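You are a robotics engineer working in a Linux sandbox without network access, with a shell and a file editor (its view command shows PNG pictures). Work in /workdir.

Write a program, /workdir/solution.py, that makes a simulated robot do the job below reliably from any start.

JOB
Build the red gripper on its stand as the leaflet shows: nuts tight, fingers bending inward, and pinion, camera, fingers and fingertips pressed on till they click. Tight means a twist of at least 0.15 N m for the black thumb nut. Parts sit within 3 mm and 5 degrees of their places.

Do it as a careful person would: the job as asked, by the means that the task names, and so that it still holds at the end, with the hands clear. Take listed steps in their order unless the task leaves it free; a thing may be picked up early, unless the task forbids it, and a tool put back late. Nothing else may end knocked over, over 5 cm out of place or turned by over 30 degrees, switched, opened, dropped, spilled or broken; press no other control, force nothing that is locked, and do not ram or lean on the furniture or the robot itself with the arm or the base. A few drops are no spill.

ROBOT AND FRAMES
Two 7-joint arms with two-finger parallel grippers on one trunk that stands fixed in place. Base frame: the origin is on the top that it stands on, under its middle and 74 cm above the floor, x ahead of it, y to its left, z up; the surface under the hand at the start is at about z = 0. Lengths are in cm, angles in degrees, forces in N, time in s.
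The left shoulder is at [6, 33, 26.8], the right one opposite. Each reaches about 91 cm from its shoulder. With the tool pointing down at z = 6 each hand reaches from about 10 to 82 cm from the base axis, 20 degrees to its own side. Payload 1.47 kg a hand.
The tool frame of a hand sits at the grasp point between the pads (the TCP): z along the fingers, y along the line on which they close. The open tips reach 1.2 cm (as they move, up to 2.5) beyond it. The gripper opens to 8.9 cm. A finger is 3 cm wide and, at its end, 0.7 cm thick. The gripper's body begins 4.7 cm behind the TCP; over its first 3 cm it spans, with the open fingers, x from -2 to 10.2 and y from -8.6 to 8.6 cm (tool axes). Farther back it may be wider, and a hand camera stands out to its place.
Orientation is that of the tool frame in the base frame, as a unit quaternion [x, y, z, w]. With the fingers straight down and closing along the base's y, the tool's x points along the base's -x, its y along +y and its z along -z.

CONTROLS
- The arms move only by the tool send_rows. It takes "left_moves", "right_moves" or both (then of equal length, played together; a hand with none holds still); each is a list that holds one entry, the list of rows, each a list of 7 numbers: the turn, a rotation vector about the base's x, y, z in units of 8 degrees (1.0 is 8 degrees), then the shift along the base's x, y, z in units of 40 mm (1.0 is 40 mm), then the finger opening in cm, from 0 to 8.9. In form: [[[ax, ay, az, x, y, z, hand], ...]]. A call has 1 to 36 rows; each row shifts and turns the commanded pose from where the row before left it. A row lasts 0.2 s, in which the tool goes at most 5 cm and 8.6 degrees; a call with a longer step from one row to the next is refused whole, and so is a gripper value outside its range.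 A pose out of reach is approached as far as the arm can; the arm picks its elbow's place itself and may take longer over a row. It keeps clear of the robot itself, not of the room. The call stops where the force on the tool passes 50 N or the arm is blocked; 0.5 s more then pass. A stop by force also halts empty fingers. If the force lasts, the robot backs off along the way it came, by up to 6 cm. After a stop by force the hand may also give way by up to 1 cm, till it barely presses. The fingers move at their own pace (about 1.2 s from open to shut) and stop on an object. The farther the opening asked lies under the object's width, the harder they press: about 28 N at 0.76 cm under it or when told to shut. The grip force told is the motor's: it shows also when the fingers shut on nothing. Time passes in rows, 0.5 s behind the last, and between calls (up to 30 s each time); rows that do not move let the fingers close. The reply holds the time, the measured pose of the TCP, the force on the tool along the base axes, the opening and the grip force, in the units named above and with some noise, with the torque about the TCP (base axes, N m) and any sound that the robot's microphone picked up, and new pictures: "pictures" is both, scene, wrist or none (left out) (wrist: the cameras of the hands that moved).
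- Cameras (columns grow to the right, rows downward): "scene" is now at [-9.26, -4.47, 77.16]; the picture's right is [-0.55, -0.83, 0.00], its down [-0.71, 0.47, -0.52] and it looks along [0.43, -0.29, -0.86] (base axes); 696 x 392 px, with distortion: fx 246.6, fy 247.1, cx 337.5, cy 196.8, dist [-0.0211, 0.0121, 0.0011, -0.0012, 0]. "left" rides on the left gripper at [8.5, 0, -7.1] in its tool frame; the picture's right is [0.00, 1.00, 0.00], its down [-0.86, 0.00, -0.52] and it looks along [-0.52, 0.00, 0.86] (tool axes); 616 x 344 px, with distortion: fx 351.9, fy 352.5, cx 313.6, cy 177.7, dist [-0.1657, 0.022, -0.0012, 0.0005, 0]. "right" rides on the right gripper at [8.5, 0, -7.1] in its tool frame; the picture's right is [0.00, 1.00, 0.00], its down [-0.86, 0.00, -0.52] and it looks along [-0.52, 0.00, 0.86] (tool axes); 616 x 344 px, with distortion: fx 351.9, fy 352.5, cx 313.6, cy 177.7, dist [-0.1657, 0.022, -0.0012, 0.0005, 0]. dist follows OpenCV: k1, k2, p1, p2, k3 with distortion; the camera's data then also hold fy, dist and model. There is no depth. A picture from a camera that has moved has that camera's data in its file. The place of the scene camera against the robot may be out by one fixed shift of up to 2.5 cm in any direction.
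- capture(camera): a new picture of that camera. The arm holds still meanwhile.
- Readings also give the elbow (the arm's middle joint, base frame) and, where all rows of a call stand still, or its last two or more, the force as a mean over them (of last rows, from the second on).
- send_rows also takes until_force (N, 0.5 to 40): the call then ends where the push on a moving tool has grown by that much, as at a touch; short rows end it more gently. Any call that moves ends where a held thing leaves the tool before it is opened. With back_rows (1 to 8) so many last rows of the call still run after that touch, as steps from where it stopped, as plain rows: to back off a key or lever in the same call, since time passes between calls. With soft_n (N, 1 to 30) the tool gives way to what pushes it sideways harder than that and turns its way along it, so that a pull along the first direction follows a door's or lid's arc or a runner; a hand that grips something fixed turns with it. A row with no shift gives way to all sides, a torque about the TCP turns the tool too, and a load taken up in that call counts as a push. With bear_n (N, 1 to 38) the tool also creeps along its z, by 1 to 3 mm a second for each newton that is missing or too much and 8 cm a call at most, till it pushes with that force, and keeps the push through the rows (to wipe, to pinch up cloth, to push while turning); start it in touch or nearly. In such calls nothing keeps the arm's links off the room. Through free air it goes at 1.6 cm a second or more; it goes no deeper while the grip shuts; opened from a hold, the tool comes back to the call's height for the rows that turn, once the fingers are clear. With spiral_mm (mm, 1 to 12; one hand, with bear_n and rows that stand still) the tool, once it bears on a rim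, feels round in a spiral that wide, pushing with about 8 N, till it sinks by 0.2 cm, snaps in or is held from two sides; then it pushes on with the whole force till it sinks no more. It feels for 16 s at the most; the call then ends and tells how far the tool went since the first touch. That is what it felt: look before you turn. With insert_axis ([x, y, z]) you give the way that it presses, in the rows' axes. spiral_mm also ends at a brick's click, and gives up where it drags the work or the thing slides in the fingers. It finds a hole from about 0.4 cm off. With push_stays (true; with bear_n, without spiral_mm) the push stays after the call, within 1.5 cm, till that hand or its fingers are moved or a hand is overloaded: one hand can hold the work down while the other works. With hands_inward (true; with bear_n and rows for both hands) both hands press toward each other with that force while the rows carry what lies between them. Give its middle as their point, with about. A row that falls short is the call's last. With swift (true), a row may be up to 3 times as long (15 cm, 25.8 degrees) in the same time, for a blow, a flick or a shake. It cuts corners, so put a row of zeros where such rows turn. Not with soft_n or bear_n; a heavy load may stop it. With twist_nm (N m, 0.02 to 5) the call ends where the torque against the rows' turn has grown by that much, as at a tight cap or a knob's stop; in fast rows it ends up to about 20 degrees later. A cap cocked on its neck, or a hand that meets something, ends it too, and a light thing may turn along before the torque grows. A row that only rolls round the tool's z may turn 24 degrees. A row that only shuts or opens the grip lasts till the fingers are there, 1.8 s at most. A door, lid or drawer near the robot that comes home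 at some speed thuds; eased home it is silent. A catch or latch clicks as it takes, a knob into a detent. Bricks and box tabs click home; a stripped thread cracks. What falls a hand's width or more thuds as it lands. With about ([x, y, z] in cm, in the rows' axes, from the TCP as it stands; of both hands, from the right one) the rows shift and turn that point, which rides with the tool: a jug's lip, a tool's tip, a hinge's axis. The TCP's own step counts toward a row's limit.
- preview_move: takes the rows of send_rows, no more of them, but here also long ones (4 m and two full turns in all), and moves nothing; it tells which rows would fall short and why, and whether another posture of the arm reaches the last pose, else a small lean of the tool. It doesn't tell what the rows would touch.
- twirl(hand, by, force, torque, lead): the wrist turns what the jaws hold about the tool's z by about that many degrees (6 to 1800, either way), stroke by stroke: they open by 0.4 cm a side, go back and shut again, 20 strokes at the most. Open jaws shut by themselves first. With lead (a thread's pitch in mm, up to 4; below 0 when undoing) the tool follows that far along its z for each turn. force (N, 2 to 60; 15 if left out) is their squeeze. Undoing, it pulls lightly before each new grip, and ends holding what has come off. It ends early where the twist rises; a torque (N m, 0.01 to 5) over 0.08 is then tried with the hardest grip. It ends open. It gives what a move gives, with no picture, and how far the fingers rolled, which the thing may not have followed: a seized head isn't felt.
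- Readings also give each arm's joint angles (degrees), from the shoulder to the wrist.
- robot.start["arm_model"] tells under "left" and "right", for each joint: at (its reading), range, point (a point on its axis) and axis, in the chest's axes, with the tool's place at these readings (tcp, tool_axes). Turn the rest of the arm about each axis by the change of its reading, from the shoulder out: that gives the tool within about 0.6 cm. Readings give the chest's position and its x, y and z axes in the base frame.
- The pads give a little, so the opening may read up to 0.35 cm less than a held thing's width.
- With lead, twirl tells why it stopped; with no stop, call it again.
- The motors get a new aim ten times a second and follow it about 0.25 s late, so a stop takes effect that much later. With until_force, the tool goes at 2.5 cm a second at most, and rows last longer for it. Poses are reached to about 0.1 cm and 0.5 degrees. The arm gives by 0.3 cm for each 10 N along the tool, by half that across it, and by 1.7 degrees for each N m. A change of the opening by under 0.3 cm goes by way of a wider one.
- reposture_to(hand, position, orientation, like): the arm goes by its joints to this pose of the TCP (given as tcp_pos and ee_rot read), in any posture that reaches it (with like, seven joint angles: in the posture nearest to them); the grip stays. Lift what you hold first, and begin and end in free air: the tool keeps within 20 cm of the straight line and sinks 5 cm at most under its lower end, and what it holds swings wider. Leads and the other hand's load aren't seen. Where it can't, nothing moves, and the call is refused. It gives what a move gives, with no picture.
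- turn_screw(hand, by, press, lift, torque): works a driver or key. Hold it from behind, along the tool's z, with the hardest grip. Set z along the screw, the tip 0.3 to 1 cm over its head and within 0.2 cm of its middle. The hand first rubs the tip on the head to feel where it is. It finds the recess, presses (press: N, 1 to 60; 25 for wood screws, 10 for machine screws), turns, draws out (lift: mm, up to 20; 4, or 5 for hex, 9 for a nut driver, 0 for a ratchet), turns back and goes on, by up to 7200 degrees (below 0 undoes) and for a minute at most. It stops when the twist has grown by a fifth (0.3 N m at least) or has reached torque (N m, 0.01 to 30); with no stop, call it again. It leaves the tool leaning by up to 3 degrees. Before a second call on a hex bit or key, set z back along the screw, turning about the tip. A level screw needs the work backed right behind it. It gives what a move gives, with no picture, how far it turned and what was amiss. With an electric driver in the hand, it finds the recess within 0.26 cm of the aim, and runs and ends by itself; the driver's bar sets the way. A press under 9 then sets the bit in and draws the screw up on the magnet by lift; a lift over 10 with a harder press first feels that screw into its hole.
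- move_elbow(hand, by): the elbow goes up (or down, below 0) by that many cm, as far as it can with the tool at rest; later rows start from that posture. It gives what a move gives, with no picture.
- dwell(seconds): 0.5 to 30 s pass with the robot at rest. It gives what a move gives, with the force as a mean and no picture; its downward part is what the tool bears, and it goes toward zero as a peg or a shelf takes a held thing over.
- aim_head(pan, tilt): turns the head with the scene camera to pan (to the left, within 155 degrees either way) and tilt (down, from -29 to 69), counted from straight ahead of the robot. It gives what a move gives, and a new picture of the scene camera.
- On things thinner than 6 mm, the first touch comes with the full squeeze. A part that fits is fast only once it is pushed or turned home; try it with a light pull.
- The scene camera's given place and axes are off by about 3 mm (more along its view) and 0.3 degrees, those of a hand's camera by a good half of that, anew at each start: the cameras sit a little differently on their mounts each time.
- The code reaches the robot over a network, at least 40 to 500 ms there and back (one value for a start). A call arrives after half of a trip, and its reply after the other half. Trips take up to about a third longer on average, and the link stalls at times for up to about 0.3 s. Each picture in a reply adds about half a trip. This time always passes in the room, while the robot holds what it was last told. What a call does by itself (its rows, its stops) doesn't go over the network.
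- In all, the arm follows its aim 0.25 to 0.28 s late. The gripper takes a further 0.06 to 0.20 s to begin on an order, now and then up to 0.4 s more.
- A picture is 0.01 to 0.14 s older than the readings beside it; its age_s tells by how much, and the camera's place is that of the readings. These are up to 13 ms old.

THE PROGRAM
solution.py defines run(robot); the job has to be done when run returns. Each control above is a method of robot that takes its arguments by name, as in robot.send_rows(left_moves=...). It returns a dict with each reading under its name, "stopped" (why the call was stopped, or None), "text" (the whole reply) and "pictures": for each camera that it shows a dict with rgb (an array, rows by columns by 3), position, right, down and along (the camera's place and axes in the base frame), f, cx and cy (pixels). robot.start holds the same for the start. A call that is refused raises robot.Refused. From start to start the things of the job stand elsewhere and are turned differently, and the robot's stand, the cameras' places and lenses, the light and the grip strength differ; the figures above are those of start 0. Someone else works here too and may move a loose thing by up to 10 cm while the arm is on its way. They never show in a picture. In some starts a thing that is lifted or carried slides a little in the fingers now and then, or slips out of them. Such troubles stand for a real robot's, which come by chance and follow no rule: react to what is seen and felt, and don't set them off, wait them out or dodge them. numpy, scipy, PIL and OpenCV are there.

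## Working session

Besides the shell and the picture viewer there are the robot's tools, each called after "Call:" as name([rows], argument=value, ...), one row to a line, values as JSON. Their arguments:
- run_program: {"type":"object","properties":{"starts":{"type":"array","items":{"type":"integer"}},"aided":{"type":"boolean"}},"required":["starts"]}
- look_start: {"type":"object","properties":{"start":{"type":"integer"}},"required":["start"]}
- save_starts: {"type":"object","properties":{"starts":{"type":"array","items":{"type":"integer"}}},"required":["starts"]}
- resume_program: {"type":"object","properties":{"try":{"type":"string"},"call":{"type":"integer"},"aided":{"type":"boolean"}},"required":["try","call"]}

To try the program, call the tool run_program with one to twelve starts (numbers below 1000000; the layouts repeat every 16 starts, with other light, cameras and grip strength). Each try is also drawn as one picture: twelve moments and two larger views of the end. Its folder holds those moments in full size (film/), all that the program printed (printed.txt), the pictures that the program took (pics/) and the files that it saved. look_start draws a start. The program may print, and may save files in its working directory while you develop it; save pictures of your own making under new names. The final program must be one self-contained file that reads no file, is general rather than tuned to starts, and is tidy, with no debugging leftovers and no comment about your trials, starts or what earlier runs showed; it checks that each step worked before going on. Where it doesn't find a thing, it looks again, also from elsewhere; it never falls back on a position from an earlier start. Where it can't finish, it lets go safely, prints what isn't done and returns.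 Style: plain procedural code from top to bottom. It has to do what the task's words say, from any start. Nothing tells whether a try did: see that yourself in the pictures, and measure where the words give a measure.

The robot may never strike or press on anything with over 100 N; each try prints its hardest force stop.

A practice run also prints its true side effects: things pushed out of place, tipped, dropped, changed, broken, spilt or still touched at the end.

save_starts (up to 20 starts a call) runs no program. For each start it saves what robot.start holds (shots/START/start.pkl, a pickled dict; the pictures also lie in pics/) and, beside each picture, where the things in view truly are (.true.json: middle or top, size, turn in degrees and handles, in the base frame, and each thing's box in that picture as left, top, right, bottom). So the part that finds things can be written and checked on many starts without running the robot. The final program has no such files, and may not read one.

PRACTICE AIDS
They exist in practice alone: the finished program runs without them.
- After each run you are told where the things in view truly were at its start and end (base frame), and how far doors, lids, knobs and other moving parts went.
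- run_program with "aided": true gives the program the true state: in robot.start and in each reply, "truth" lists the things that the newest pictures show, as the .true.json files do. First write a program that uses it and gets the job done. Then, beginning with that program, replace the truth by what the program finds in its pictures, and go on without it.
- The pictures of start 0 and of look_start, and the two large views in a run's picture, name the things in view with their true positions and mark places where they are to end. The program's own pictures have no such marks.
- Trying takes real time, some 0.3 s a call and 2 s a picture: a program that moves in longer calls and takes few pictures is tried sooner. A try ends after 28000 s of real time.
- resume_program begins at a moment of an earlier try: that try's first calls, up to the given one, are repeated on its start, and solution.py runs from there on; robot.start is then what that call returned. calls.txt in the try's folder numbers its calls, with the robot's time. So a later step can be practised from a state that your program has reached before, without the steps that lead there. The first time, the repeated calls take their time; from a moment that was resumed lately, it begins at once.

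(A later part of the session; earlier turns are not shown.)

```bash
cd /workdir && wc -l src/*.py && ls dev runs | head -120
```

```text
   137 src/10_geom.py
    70 src/20_models.py
   125 src/30_edges.py
   167 src/40_kin.py
    93 src/45_move.py
   141 src/47_travel.py
    96 src/50_bench.py
   398 src/55_find.py
   190 src/60_grasp.py
    69 src/62_search.py
   425 src/65_work.py
    77 src/90_run.py
  1988 total
dev:
base.py
build.py
cam.py
devtail.py
e1.py
e2.py
e3.py
e4.py
layouts.txt
lg.sh
lib.py
meas.pkl
measure.py
par.sh
pm.py
pv.py
rv.py
rz.py
sim.py
sv.py
t1.py
t10.py
t11.py
t12.py
t13.py
t14.py
t15.py
t16.py
t17.py
t18.py
t19.py
t2.py
t20.py
t21.py
t22.py
t23.py
t24.py
t25.py
t26.py
t27.py
t28.py
t29.py
t3.py
t30.py
t4.py
t5.py
t6.py
t7.py
t8.py
t9.py
x1.py
x2.py
x3.py
x4.py
x5.py
zz.py

runs:
002_start1
003_start1
004_start1
005_start1
006_start1
007_start1
008_start1
009_start0
009_start1
009_start4
009_start5
010_start10
010_start11
010_start12
010_start13
010_start14
010_start15
010_start2
010_start3
010_start6
010_start7
010_start8
010_start9
011_start1
011_start2
012_start1
012_start12
012_start13
012_start2
013_start0
013_start1
013_start12
013_start13
013_start2
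013_start3
013_start6
013_start9
014_start1
014_start3
014_start7
014_start9
015_start1
016_start1
016_start10
016_start12
016_start13
016_start2
016_start7
017_start7
```

```bash
cd /workdir && cat src/65_work.py src/90_run.py
```

```text
# ---------------------------------------------------------------- measuring against the stand

def built_blockers(w, skip=None):
    return [(SHAPES[thing["kind"]]["planes"], thing["pose"]) for thing in w.things if thing.get("built") and thing is not skip]


def shift_built(w, drift):
    """Moves the stand's known place, and all that is on it, to where this arm's camera has it."""
    drift = nudge(drift[:3, 3], turn_between(np.eye(4), drift))
    for thing in [thing for thing in w.things if thing.get("built")]:
        thing["pose"] = drift @ thing["pose"]
        add_thing(w, thing)


def stack_top(w):
    return max(solid["high"][2] for thing in w.things if thing.get("built") for solid in thing["obstacles"])


def calibrate(w, hand):
    """Finds how the hand's camera really sits, from pictures of the stand with the wrist rolled."""
    grips = [dict(pose=w.stand["pose"] @ frame(0, 0, stack_top(w) + 7, yaw) @ DOWN, width=WIDE, cost=0) for yaw in range(0, 360, 30)]
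    options, views = stances(w, hand, grips, rise=0, slack=0), []
    set_grip(w, hand, WIDE)
    for roll in (-100, 0, 100) if joints(w, hand)[6] < 0 else (100, 0, -100):
        stance = min(options, key=lambda stance: abs(stance["angles"][6] - roll) + 10 * stance["cost"], default=None)
        if stance and travel(w, hand, stance["pose"], stance["angles"]):
            views.append(look(w, hand))
    place = lambda n, k: inverse(views[k]["told"] @ nudge(n[:3], n[3:6])) @ w.stand["pose"] @ frame(n[6], n[7], 0, n[8])
    numbers, support = fit([(view, STAND, built_blockers(w, w.stand)) for view in views], place, np.zeros(9),
                           [0.1] * 3 + [0.1] * 3 + [0.5, 0.5, 0.5], (12, 8, 5, 3, 2, 1.5, 1.5))
    log("calibrate", hand, len(views), numbers, support, w.stand["pose"][:3, 3])
    if len(views) > 1 and support > 0.4:
        w.correction[hand] = nudge(numbers[:3], numbers[3:6])
        w.calibrated.add(hand)
        shift_built(w, w.stand["pose"] @ frame(numbers[6], numbers[7], 0, numbers[8]) @ inverse(w.stand["pose"]))


def sight_stand(w, view):
    """Takes the stand's place from this view; False if the view doesn't bear it out."""
    blockers, pose = built_blockers(w, w.stand), w.stand["pose"]
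    if w.held:
        blockers.append((SHAPES[w.held["kind"]]["planes"], view["tool"] @ w.held["in_hand"]))
    level = frame(*pose[:2, 3], 0, yaw_of(pose))
    placed = lambda n: level @ nudge(n[:3], n[3:])
    numbers, support = fit([(view, STAND, blockers)], lambda n, k: inverse(view["pose"]) @ placed(n), np.zeros(6),
                           [0.2, 0.2, 0.02, 0.02, 0.02, 0.2], (6, 4, 2, 1.5, 1.5))
    log("  stand", placed(numbers)[:3, 3], numbers, support)
    if support > 0.35:
        shift_built(w, placed(numbers) @ inverse(pose))
    return support > 0.35


def sight_built(w, view, thing, spread, model=None):
    """Fits a part on the stand, with this much play along and about its own axes; returns the numbers and their support."""
    blockers, pose = built_blockers(w, thing), thing["pose"]
    if w.held:
        blockers.append((SHAPES[w.held["kind"]]["planes"], view["tool"] @ w.held["in_hand"]))
    numbers, support = fit([(view, model or SHAPES[thing["kind"]], blockers)], lambda n, k: inverse(view["pose"]) @ pose @ frame(*n),
                           np.zeros(4), spread, (5, 3, 2, 1.5, 1.5))
    log("  built", thing["kind"], numbers, support)
    return numbers, support


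def sight_load(w, view, spread, reaches=(5, 3, 2, 1.5, 1.5)):
    """Fits the held part; spread tells how far it may have moved along and about the base's axes as the hand has them."""
    pose = view["tool"] @ w.held["in_hand"]
    pivot = frame(*carry(pose, w.held["point"]), np.degrees(np.arctan2(-view["tool"][0, 1], view["tool"][1, 1])))
    placed = lambda n: pivot @ nudge(n[:3], n[3:]) @ inverse(pivot) @ pose
    numbers, support = fit([(view, SHAPES[w.held["kind"]], built_blockers(w))], lambda n, k: inverse(view["pose"]) @ placed(n),
                           np.zeros(6), spread, reaches)
    log("  load", w.held["kind"], numbers, support)
    return inverse(view["tool"]) @ placed(numbers), numbers, support


# ---------------------------------------------------------------- picking up and setting down

def holding(w):
    """Whether a part is still between the fingers; where one has slipped out, notes the place."""
    if w.held and opening_of(w, w.held["hand"]) < w.held["opening"] - 0.4:
        log("LOST", w.held["kind"], tool(w, w.held["hand"])[:3, 3])
        w.hints += [(w.held["kind"], place * [1, 1, 0]) for place in (w.held["origin"], tool(w, w.held["hand"])[:3, 3])]
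        w.tipped.add(w.held["kind"])
        w.held = None
    return w.held is not None


def open_for(w, stance):
    opening = min(WIDE, stance["width"] + stance["slack"] + 2 * np.clip(stance["room"] - 0.25, 0, 0.6))
    if not -0.4 < w.grip[stance["hand"]] - opening < 0.1:
        set_grip(w, stance["hand"], opening)


def hover(w, stance):
    hand = stance["hand"]
    use_arm(w, hand)
    if hand not in w.calibrated:
        calibrate(w, hand)
    if not step_clear(w, hand, stance["width"] + 2):
        step_out(w, hand)
    open_for(w, stance)
    return travel(w, hand, stance["top"], stance["top_angles"])


def descend(w, stance, beyond=0.0, force=5):
    """Down along the stance's way in, till it is there or touches something."""
    hand, top = stance["hand"], stance["top"]
    if norm(w.aim[hand][:3, 3] - top[:3, 3]) > 0.7 or norm(turn_between(w.aim[hand], top)) > 4:
        glide(w, hand, top)
    distances = [*np.linspace(stance["rise"], 0.9, int(min(stance["rise"] * 2, 26)))[1:], 0.5, 0.25, 0.08, 0]
    distances += list(np.arange(-0.1, -beyond, -0.1))
    return play(w, hand, [backed(stance["pose"], distance, stance["slant"]) for distance in distances], until_force=force)


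def withdraw(w, stance):
    """Back along the stance's way in, from where the hand is."""
    hand = stance["hand"]
    left = max(1.0, norm(stance["top"][:3, 3] - w.aim[hand][:3, 3]))
    play(w, hand, [backed(w.aim[hand], share * left, stance["slant"]) for share in eased(left, 1.6)])


def grasp(w, thing, stance):
    """From above the part: goes down, grips it and lifts it. False if it isn't in the hand then."""
    hand, width, kind = stance["hand"], stance["width"], thing["kind"]
    open_for(w, stance)
    blocked = descend(w, stance)["stopped"]
    blocked = blocked or norm(tool(w, hand)[:3, 3] - w.aim[hand][:3, 3]) > 0.5
    log("  down", bool(blocked), tool(w, hand)[:3, 3] - stance["pose"][:3, 3])
    if not blocked:
        opening = w.grip[hand]
        set_grip(w, hand, max(0, width - 1.5))
        log("  grip", opening_of(w, hand), w.read[hand + "_grasp_force"], w.read[hand + "_wrist_force"])
        if -0.45 < opening_of(w, hand) - width < 0.3:
            view = look(w, hand)
            moved, point = view["tool"] @ inverse(stance["pose"]), carry(thing["pose"], stance["point"])
            gripped = frame(*carry(moved, point)[:2], 0, yaw_of(moved)) @ frame(*-point[:2]) @ thing["pose"]
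            w.held = dict(kind=kind, hand=hand, width=width, opening=opening_of(w, hand), point=stance["point"], origin=point,
                          in_hand=inverse(view["tool"]) @ gripped)
            w.held["in_hand"] = sight_load(w, view, [0.3, 0.1, 1e-4, 1e-4, 1e-4, 1e-4 if kind in ROUND else 2], (7, 4, 3, 2, 1.5, 1.5))[0]
            forget(w, thing)
        else:
            set_grip(w, hand, opening)
    if not w.held:
        w.shunned.append((hand, stance["top_angles"]))
    withdraw(w, stance)
    return holding(w)


def let_go(w, stance):
    hand = stance["hand"]
    set_grip(w, hand, w.held["opening"] + np.clip(0.45 + 2 * (stance["room"] - 0.1), 0.55, 1.1))
    w.held = None
    withdraw(w, stance)


def free_spots(w, hand):
    """Places on the bench with much room around them that are handy for this arm."""
    cells = GRID[::4, ::4].reshape(-1, 3)
    room = cv2.distanceTransform(np.uint8(w.ground < 0), cv2.DIST_L2, 5)[::4, ::4].ravel() / 2 + 2
    for height in (0.5, 9):
        room = np.minimum(room, gaps(np.c_[cells + [0, 0, height], np.zeros(len(cells))][:, None], surroundings(w), 11.0))
    far = {side: norm(cells[:, :2] - SHOULDERS[side]) for side in OTHER}
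    score = (room - 0.05 * norm(cells - w.stand["pose"][:3, 3]) - 0.3 * np.maximum(0, np.abs(far[hand] - 42) - 14)
             - 0.05 * np.maximum(0, far[OTHER[hand]] - 60) - 99 * ~on_bench(w, cells, 8))
    for _ in range(6):
        spot = cells[score.argmax()]
        if room[score.argmax()] > 0.5 * np.ptp(SHAPES[w.held["kind"]]["corners"], axis=0).max() + 1.5:
            yield spot, score.max()
        score[norm(cells - spot) < 8] = -999


def set_down(w, step):
    """Puts the held part on the bench, as upright as may be, where it is easy to take again."""
    hand, kind, in_hand = w.held["hand"], w.held["kind"], w.held["in_hand"]
    way = setting(kind, in_hand, w.held["width"])
    if way is None:
        return False
    rest, grip = way
    places = [(frame(*spot[:2], 0, yaw) @ frame(*-middle_of(kind, rest)[:2]), score)
              for spot, score in free_spots(w, hand) for yaw in range(0, 360, 30)]
    options = stances(w, hand, [dict(pose=place @ grip, width=w.held["width"], cost=-score / 2, part=place @ rest)
                                for place, score in places], slant=True)[:16:2]
    for stance in options:
        again = plan_pick(w, step, dict(kind=kind, pose=stance["part"]))
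        stance["total"] = stance["cost"] + (again["total"] if again else 99)
        if again and (again["direct"] or again["tilt"] < tilt_of(rest) - 30):
            stance["total"] -= 20
            break
    for stance in sorted(options, key=lambda stance: stance.get("total", 99))[:4]:
        log("set down", kind, stance["part"][:3, 3], tilt_of(rest), stance["angles"], stance["cost"], stance.get("total"))
        if holding(w) and travel(w, hand, stance["top"], stance["top_angles"]):
            descend(w, stance, 0.45)
            if holding(w):
                let_go(w, stance)
                step["moves"] += 1
                add_thing(w, dict(kind=kind, pose=stance["part"], score=1.3, scores={kind: 1.3}, merit=0.9, sharpness=0))
                return True
    return False


def fetch(w, step):
    """Finds a part for this step and takes it in a grip with which it can be put in."""
    kind = step["kind"]
    for attempt in range(20):
        if step["moves"] > 12 or not candidates(w, kind) and not look_for(w, kind):
            return False
        thing = candidates(w, kind)[0]
        stance = plan_pick(w, step, thing)
        if stance is None:
            log("no pick", kind, thing["pose"][:2, 3])
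            thing.update(score=thing["score"] - 0.3, merit=0)
            w.hints.append((kind, thing["pose"][:3, 3]))
            continue
        log("fetch", kind, stance["hand"], thing["pose"][:2, 3], tilt_of(thing["pose"]), thing["score"], stance["key"], stance["angles"], stance["direct"], stance["total"], stance["room"])
        if not hover(w, stance):
            continue
        view = look(w, stance["hand"])
        seen = [part for part in notice(w, view) if part["kind"] == kind
                and norm(middle_of(kind, part["pose"]) - middle_of(kind, thing["pose"])) < 1.5]
        log("  seen", [(t["pose"][:2, 3], t["agreement"], t["support"], t["marks"]) for t in seen])
        if not seen:
            thing.update(score=thing["score"] - 0.3, merit=thing["merit"] - 0.3)
            w.hints.append((kind, thing["pose"][:3, 3]))
            w.shunned.append((stance["hand"], stance["top_angles"]))
            continue
        exact = plan_pick(w, step, seen[0], stance)
        if exact and exact["total"] < stance["total"] + 4 and np.abs(exact["top_angles"] - joints(w, stance["hand"])).max() < 35:
            if grasp(w, seen[0], exact) and (exact["direct"] or not set_down(w, step)) and holding(w):
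                return True
    return False


# ---------------------------------------------------------------- putting in

def seat_for(w, step, pose):
    """The tool's pose when the held part is in its place, with the part turned as little as may be from this pose."""
    goal = goal_of(step)
    period = 1e-6 if step["kind"] in ROUND else 180 if step["kind"] in TWO_WAY else 360
    turn = yaw_of(pose) - yaw_of(goal)
    return goal @ frame(yaw=turn - wrap(turn, period)) @ inverse(w.held["in_hand"])


def bring(w, step):
    """Carries the held part to above its place; returns the stance, or None."""
    hand, kind = w.held["hand"], step["kind"]
    yaws = range(0, 360, 15 if kind in ROUND else 180 if kind in TWO_WAY else 360)
    grips = [dict(pose=goal_of(step) @ frame(z=0.15, yaw=yaw) @ inverse(w.held["in_hand"]), width=w.held["width"]) for yaw in yaws]
    for grip in grips:
        eye = (grip["pose"] @ MOUNT)[:2, 3]
        grip["cost"] = -(w.stand["pose"][:2, 3] - grip["pose"][:2, 3]) @ (grip["pose"][:2, 3] - eye) / 150
    rise = stack_top(w) + 2.5 - goal_of(step)[2, 3]
    for stance in (stances(w, hand, grips, rise=rise, slack=0.7) or stances(w, hand, grips, rise=rise, slack=0.3))[:4]:
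        log("bring", stance["top"][:3, 3], stance["angles"], stance["cost"], stance["room"])
        if travel(w, hand, stance["top"], stance["top_angles"]):
            return stance
        if not holding(w):
            return None
    for costs in step["costs"].values():
        costs.update({key: cost + 8 for key, cost in costs.items() if key[0] == hand})
    return None


def sight_seat(w, step, bases=()):
    """The tool's pose with the held part in its place, from one picture of both; None if the part has slid or slipped out."""
    if not holding(w):
        return None
    view = look(w, w.held["hand"])
    sight_stand(w, view)
    for base in bases:
        spread = [0.12, 0.08, 1e-4, 1e-4 if base["kind"] in ("servo", "pinion") else 0.3]
        numbers, support = sight_built(w, view, base, spread, GUIDES.get(base["kind"]))
        if support > 0.35:
            base["pose"] = base["pose"] @ frame(*numbers)
    slide = sight_load(w, view, [0.3, 1e-3, 1e-3, 1e-3, 1e-3, 1e-3], (9, 6, 4, 3, 2, 1.5, 1.5))[1][0]
    if abs(slide) > 0.22 + 0.05 * step["slides"]:
        log("SLID")
        step["slides"] += 1
        return None
    return seat_for(w, step, view["tool"] @ w.held["in_hand"])


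def line_up(w, step):
    """Sets the held part just over its place; returns the tool's pose for that place, or None."""
    seat = sight_seat(w, step, [base for base in (step["base"], step.get("beside")) if base and base is not w.stand])
    if seat is None:
        return None
    hand, goal = w.held["hand"], raised(seat, step["depth"] + 0.5)
    if not jump(w, hand, goal, postures(w, hand, goal, seed=joints(w, hand))[0][0]):
        glide(w, hand, goal, 1.0, until_force=5)
    return sight_seat(w, step)


def sink(w, step, seat, height, force):
    """From this height over the seat straight down, slowly at the rim and the bottom, till the push has grown by force.

    Returns how high over the seat the part has stopped."""
    hand, heights = w.held["hand"], [height, height]
    while heights[-1] > -0.3 - force / 25 and len(heights) < 36:
        at_rim = heights[-1] > step["depth"] - 0.25
        heights.append(heights[-1] - (0.05 if at_rim and force < 3 else 0.1 if at_rim or heights[-1] < 0.9 else 0.4))
    play(w, hand, [raised(seat, height) for height in heights], until_force=force)
    log("  sink", force, tool(w, hand)[:3, 3] - seat[:3, 3], w.read[hand + "_wrist_force"], w.read[hand + "_torque"], bool(w.read["stopped"]), w.heard)
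    return tool(w, hand)[2, 3] - seat[2, 3]


def push_on(w, step, left, force):
    """Goes on down from where the part is, this high over its seat, with more force."""
    return sink(w, step, raised(tool(w, w.held["hand"]), -left), left, force)


def lower_in(w, step, seat):
    """Lowers the held part into its place, feeling for the way in; returns how high over the seat it has stopped."""
    hand, depth, kind = w.held["hand"], step["depth"], step["kind"]
    if kind == "slider":
        for aside in (0, -0.04, 0.04, 0, -0.08, 0.08, -0.12, 0.12):
            left = sink(w, step, nudge(aside * goal_of(step)[:3, 1]) @ seat, depth + 0.25, 2)
            if left < depth - 0.2 or not holding(w):
                return push_on(w, step, left, 6) if left > 0.2 and holding(w) else left
    left = sink(w, step, seat, depth + 0.4, 4)
    if left > step["slack"] and holding(w) and "snap" not in w.heard:
        reply = play(w, hand, [w.aim[hand]] * 2, bear_n=10, spiral_mm=3, insert_axis=[0, 0, -1])
        left = tool(w, hand)[2, 3] - seat[2, 3]
        log("  spiral", tool(w, hand)[:3, 3] - seat[:3, 3], w.heard, extra(reply)[0])
    if kind in CLICKING and left <= step["slack"] and holding(w) and "snap" not in w.heard:
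        left = push_on(w, step, left, 12)
    return left


def insert(w, step):
    """Lines the held part up and lowers it into its place. False if it has slid or slipped out, or won't go in."""
    for _ in range(2):
        seat = line_up(w, step)
        if seat is None:
            return False
        hand, w.heard = w.held["hand"], ""
        left = lower_in(w, step, seat)
        if left <= step["slack"] or "snap" in w.heard or not holding(w):
            return holding(w)
        glide(w, hand, raised(w.aim[hand], step["depth"] + 2.5 - left), 1.0)
    return False


def screw_on(w, hand):
    """Turns the nut till it is tight; False if the twist never rose that far."""
    for _ in range(6):
        reply = order(w, "twirl", hand=hand, by=1800, force=15, torque=0.22, lead=0.8)
        log("  twirl", tool(w, hand)[:3, 3], extra(reply))
        w.aim[hand], w.grip[hand] = tool(w, hand), opening_of(w, hand)
        if reply["stopped"]:
            return "torque" in reply["stopped"]
    return False


def press_home(w, step, hand):
    """Presses on the top of a mounted part with the shut fingers."""
    corners = SHAPES[step["kind"]]["corners"]
    top = carry(step["pose"], corners[corners[:, 2] > corners[:, 2].max() - 0.01].mean(0))
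    grips = [dict(pose=frame(*top, yaw) @ DOWN @ nudge(turn=(0, lean, 0)) @ frame(1.4 * np.sign(lean), 0, -tip_reach(0)),
                  width=0, cost=abs(lean) / 5) for yaw in range(0, 360, 30) for lean in (0, 15, -15)]
    for stance in stances(w, hand, grips, step, rise=4, slack=0)[:3]:
        set_grip(w, hand, 0)
        if travel(w, hand, stance["top"], stance["top_angles"]):
            descend(w, stance, 0.85, 20)
            log("  pressed", tool(w, hand)[:3, 3] - stance["pose"][:3, 3], bool(w.read["stopped"]), w.heard)
            withdraw(w, stance)
            return


def seated(w, step, hand):
    """Whether a picture shows the part in its place; notes exactly where it is."""
    view = look(w, hand)
    step.update(pose=goal_of(step), built=True)
    add_thing(w, step)
    sight_stand(w, view)
    numbers, support = sight_built(w, view, step, [0.1, 0.1, 1e-4, 1e-4 if step["kind"] in ROUND else 1])
    if support > 0.4:
        step["pose"] = step["pose"] @ frame(*numbers)
    return support > (0.5 if step["kind"] in ("deck", "slider", "cover") else 0.25)


def take_off(w, step, stance, held):
    """Takes a part that sits badly off the stand again, in the grip that brought it."""
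    hand = stance["hand"]
    forget(w, step)
    step["built"] = False
    open_for(w, stance)
    if travel(w, hand, stance["top"], stance["top_angles"]):
        descend(w, stance)
        set_grip(w, hand, max(0, held["width"] - 1.5))
        w.held = held
        withdraw(w, stance)


def fasten(w, step, stance):
    """Tightens or presses home the part that the hand has put in, lets go and looks at it; False if it had to come off."""
    hand, kind, held = stance["hand"], step["kind"], w.held
    tight = kind == "nut" and screw_on(w, hand)
    let_go(w, stance)
    in_place = seated(w, step, hand)
    if kind in CLICKING and "snap" not in w.heard:
        press_home(w, step, hand)
        in_place = seated(w, step, hand)
    step["fast"] = tight if kind == "nut" else "snap" in w.heard if kind in CLICKING else in_place
    log("  fastened", step["fast"], in_place)
    if step["fast"] or in_place or step["removals"] > 1:
        return True
    step["removals"] += 1
    take_off(w, step, stance, held)
    return False


def mount(w, step):
    """Does one step of the leaflet, over again where the part slides, slips out or won't go in."""
    for _ in range(10):
        if not fetch(w, step):
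            return False
        stance = bring(w, step)
        if stance and insert(w, step) and fasten(w, step, stance):
            return True
        if stance and tool(w, stance["hand"])[2, 3] < stance["top"][2, 3] - 1 and norm((tool(w, stance["hand"]) - stance["top"])[:2, 3]) < 2:
            withdraw(w, stance)
        if holding(w) and not set_down(w, step) and holding(w):
            return False
    return False


# ---------------------------------------------------------------- the job

def new_world(robot):
    w = SimpleNamespace(robot=robot, read=dict(robot.start), arm_model=robot.start["arm_model"],
                        chest=np.array(robot.start["chest position"]), fixed=[obstacle(solid) for solid in trunk_solids()],
                        things=[], clutter=[], ground=np.zeros(GRID.shape[:2], np.int8), stripe=np.inf, stand=None,
                        held=None, busy=None, rest={}, calibrated=set(), correction={hand: np.eye(4) for hand in OTHER},
                        grip={hand: WIDE for hand in OTHER}, offsets={hand: [np.zeros(3)] for hand in OTHER}, heard="", hints=[], tipped=set(), shunned=[])
    w.aim = {hand: tool(w, hand) for hand in OTHER}
    return w


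def look_over_bench(w):
    find_bench(w)
    cells = bench_cells(w)
    w.clutter = [obstacle(box(-300, 300, w.bounds[1, 1] - 38, 400, 0, 27), w.bench)]
    views = list(sweep(w, 33, cells[carry(inverse(w.bench), cells)[:, 1] < w.bounds[1, 1] - 12]))
    learn_bench(w, views)
    find_leaflets(w, views)
    pose = find_stand(w, views)
    if pose is None:
        return False
    w.stand = add_thing(w, dict(kind="stand", pose=pose, built=True))
    for view in views:
        notice(w, view)
    return True


def build(w, steps):
    """Takes the leaflet's steps in their order, as far as they work."""
    for number, step in enumerate(steps):
        if not step.get("built"):
            checkpoint(w, steps, number)
            w.hints, w.shunned = [hint for hint in w.hints if hint[0] != steps[number - 1]["kind"] or hint[0] == step["kind"]], []
            try:
                done = mount(w, step)
            except w.robot.Refused as refusal:
                print("The robot refused a move:", refusal)
                done = False
            if not done:
                return


def stand_back(w, steps):
    """Puts down what a hand may still hold and takes the arm away from the work."""
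    if holding(w) and not set_down(w, next(step for step in steps if not step.get("built"))) and holding(w):
        hand = w.held["hand"]
        glide(w, hand, raised(w.aim[hand], -w.aim[hand][2, 3]), until_force=5)
        set_grip(w, hand, w.held["opening"] + 1)
        glide(w, hand, raised(w.aim[hand], 10))
        w.held = None
    if w.busy:
        park(w, w.busy)


def report(steps):
    missing = [step["kind"] for step in steps if not step.get("built")]
    loose = [step["kind"] for step in steps if step.get("built") and not step.get("fast")]
    if missing:
        print("Not done: these parts are not on the stand:", ", ".join(missing))
    if loose:
        print("Not done: these parts may not be tight, clicked in or fully down:", ", ".join(loose))
    if not missing and not loose:
        print("The gripper is built.")


def run(robot):
    w = new_world(robot)
    if not look_over_bench(w):
        print("Not done: the gripper's stand wasn't found, so nothing was built.")
        return
    steps = leaflet_steps(w.stand)
    build(w, steps)
    stand_back(w, steps)
    report(steps)
```

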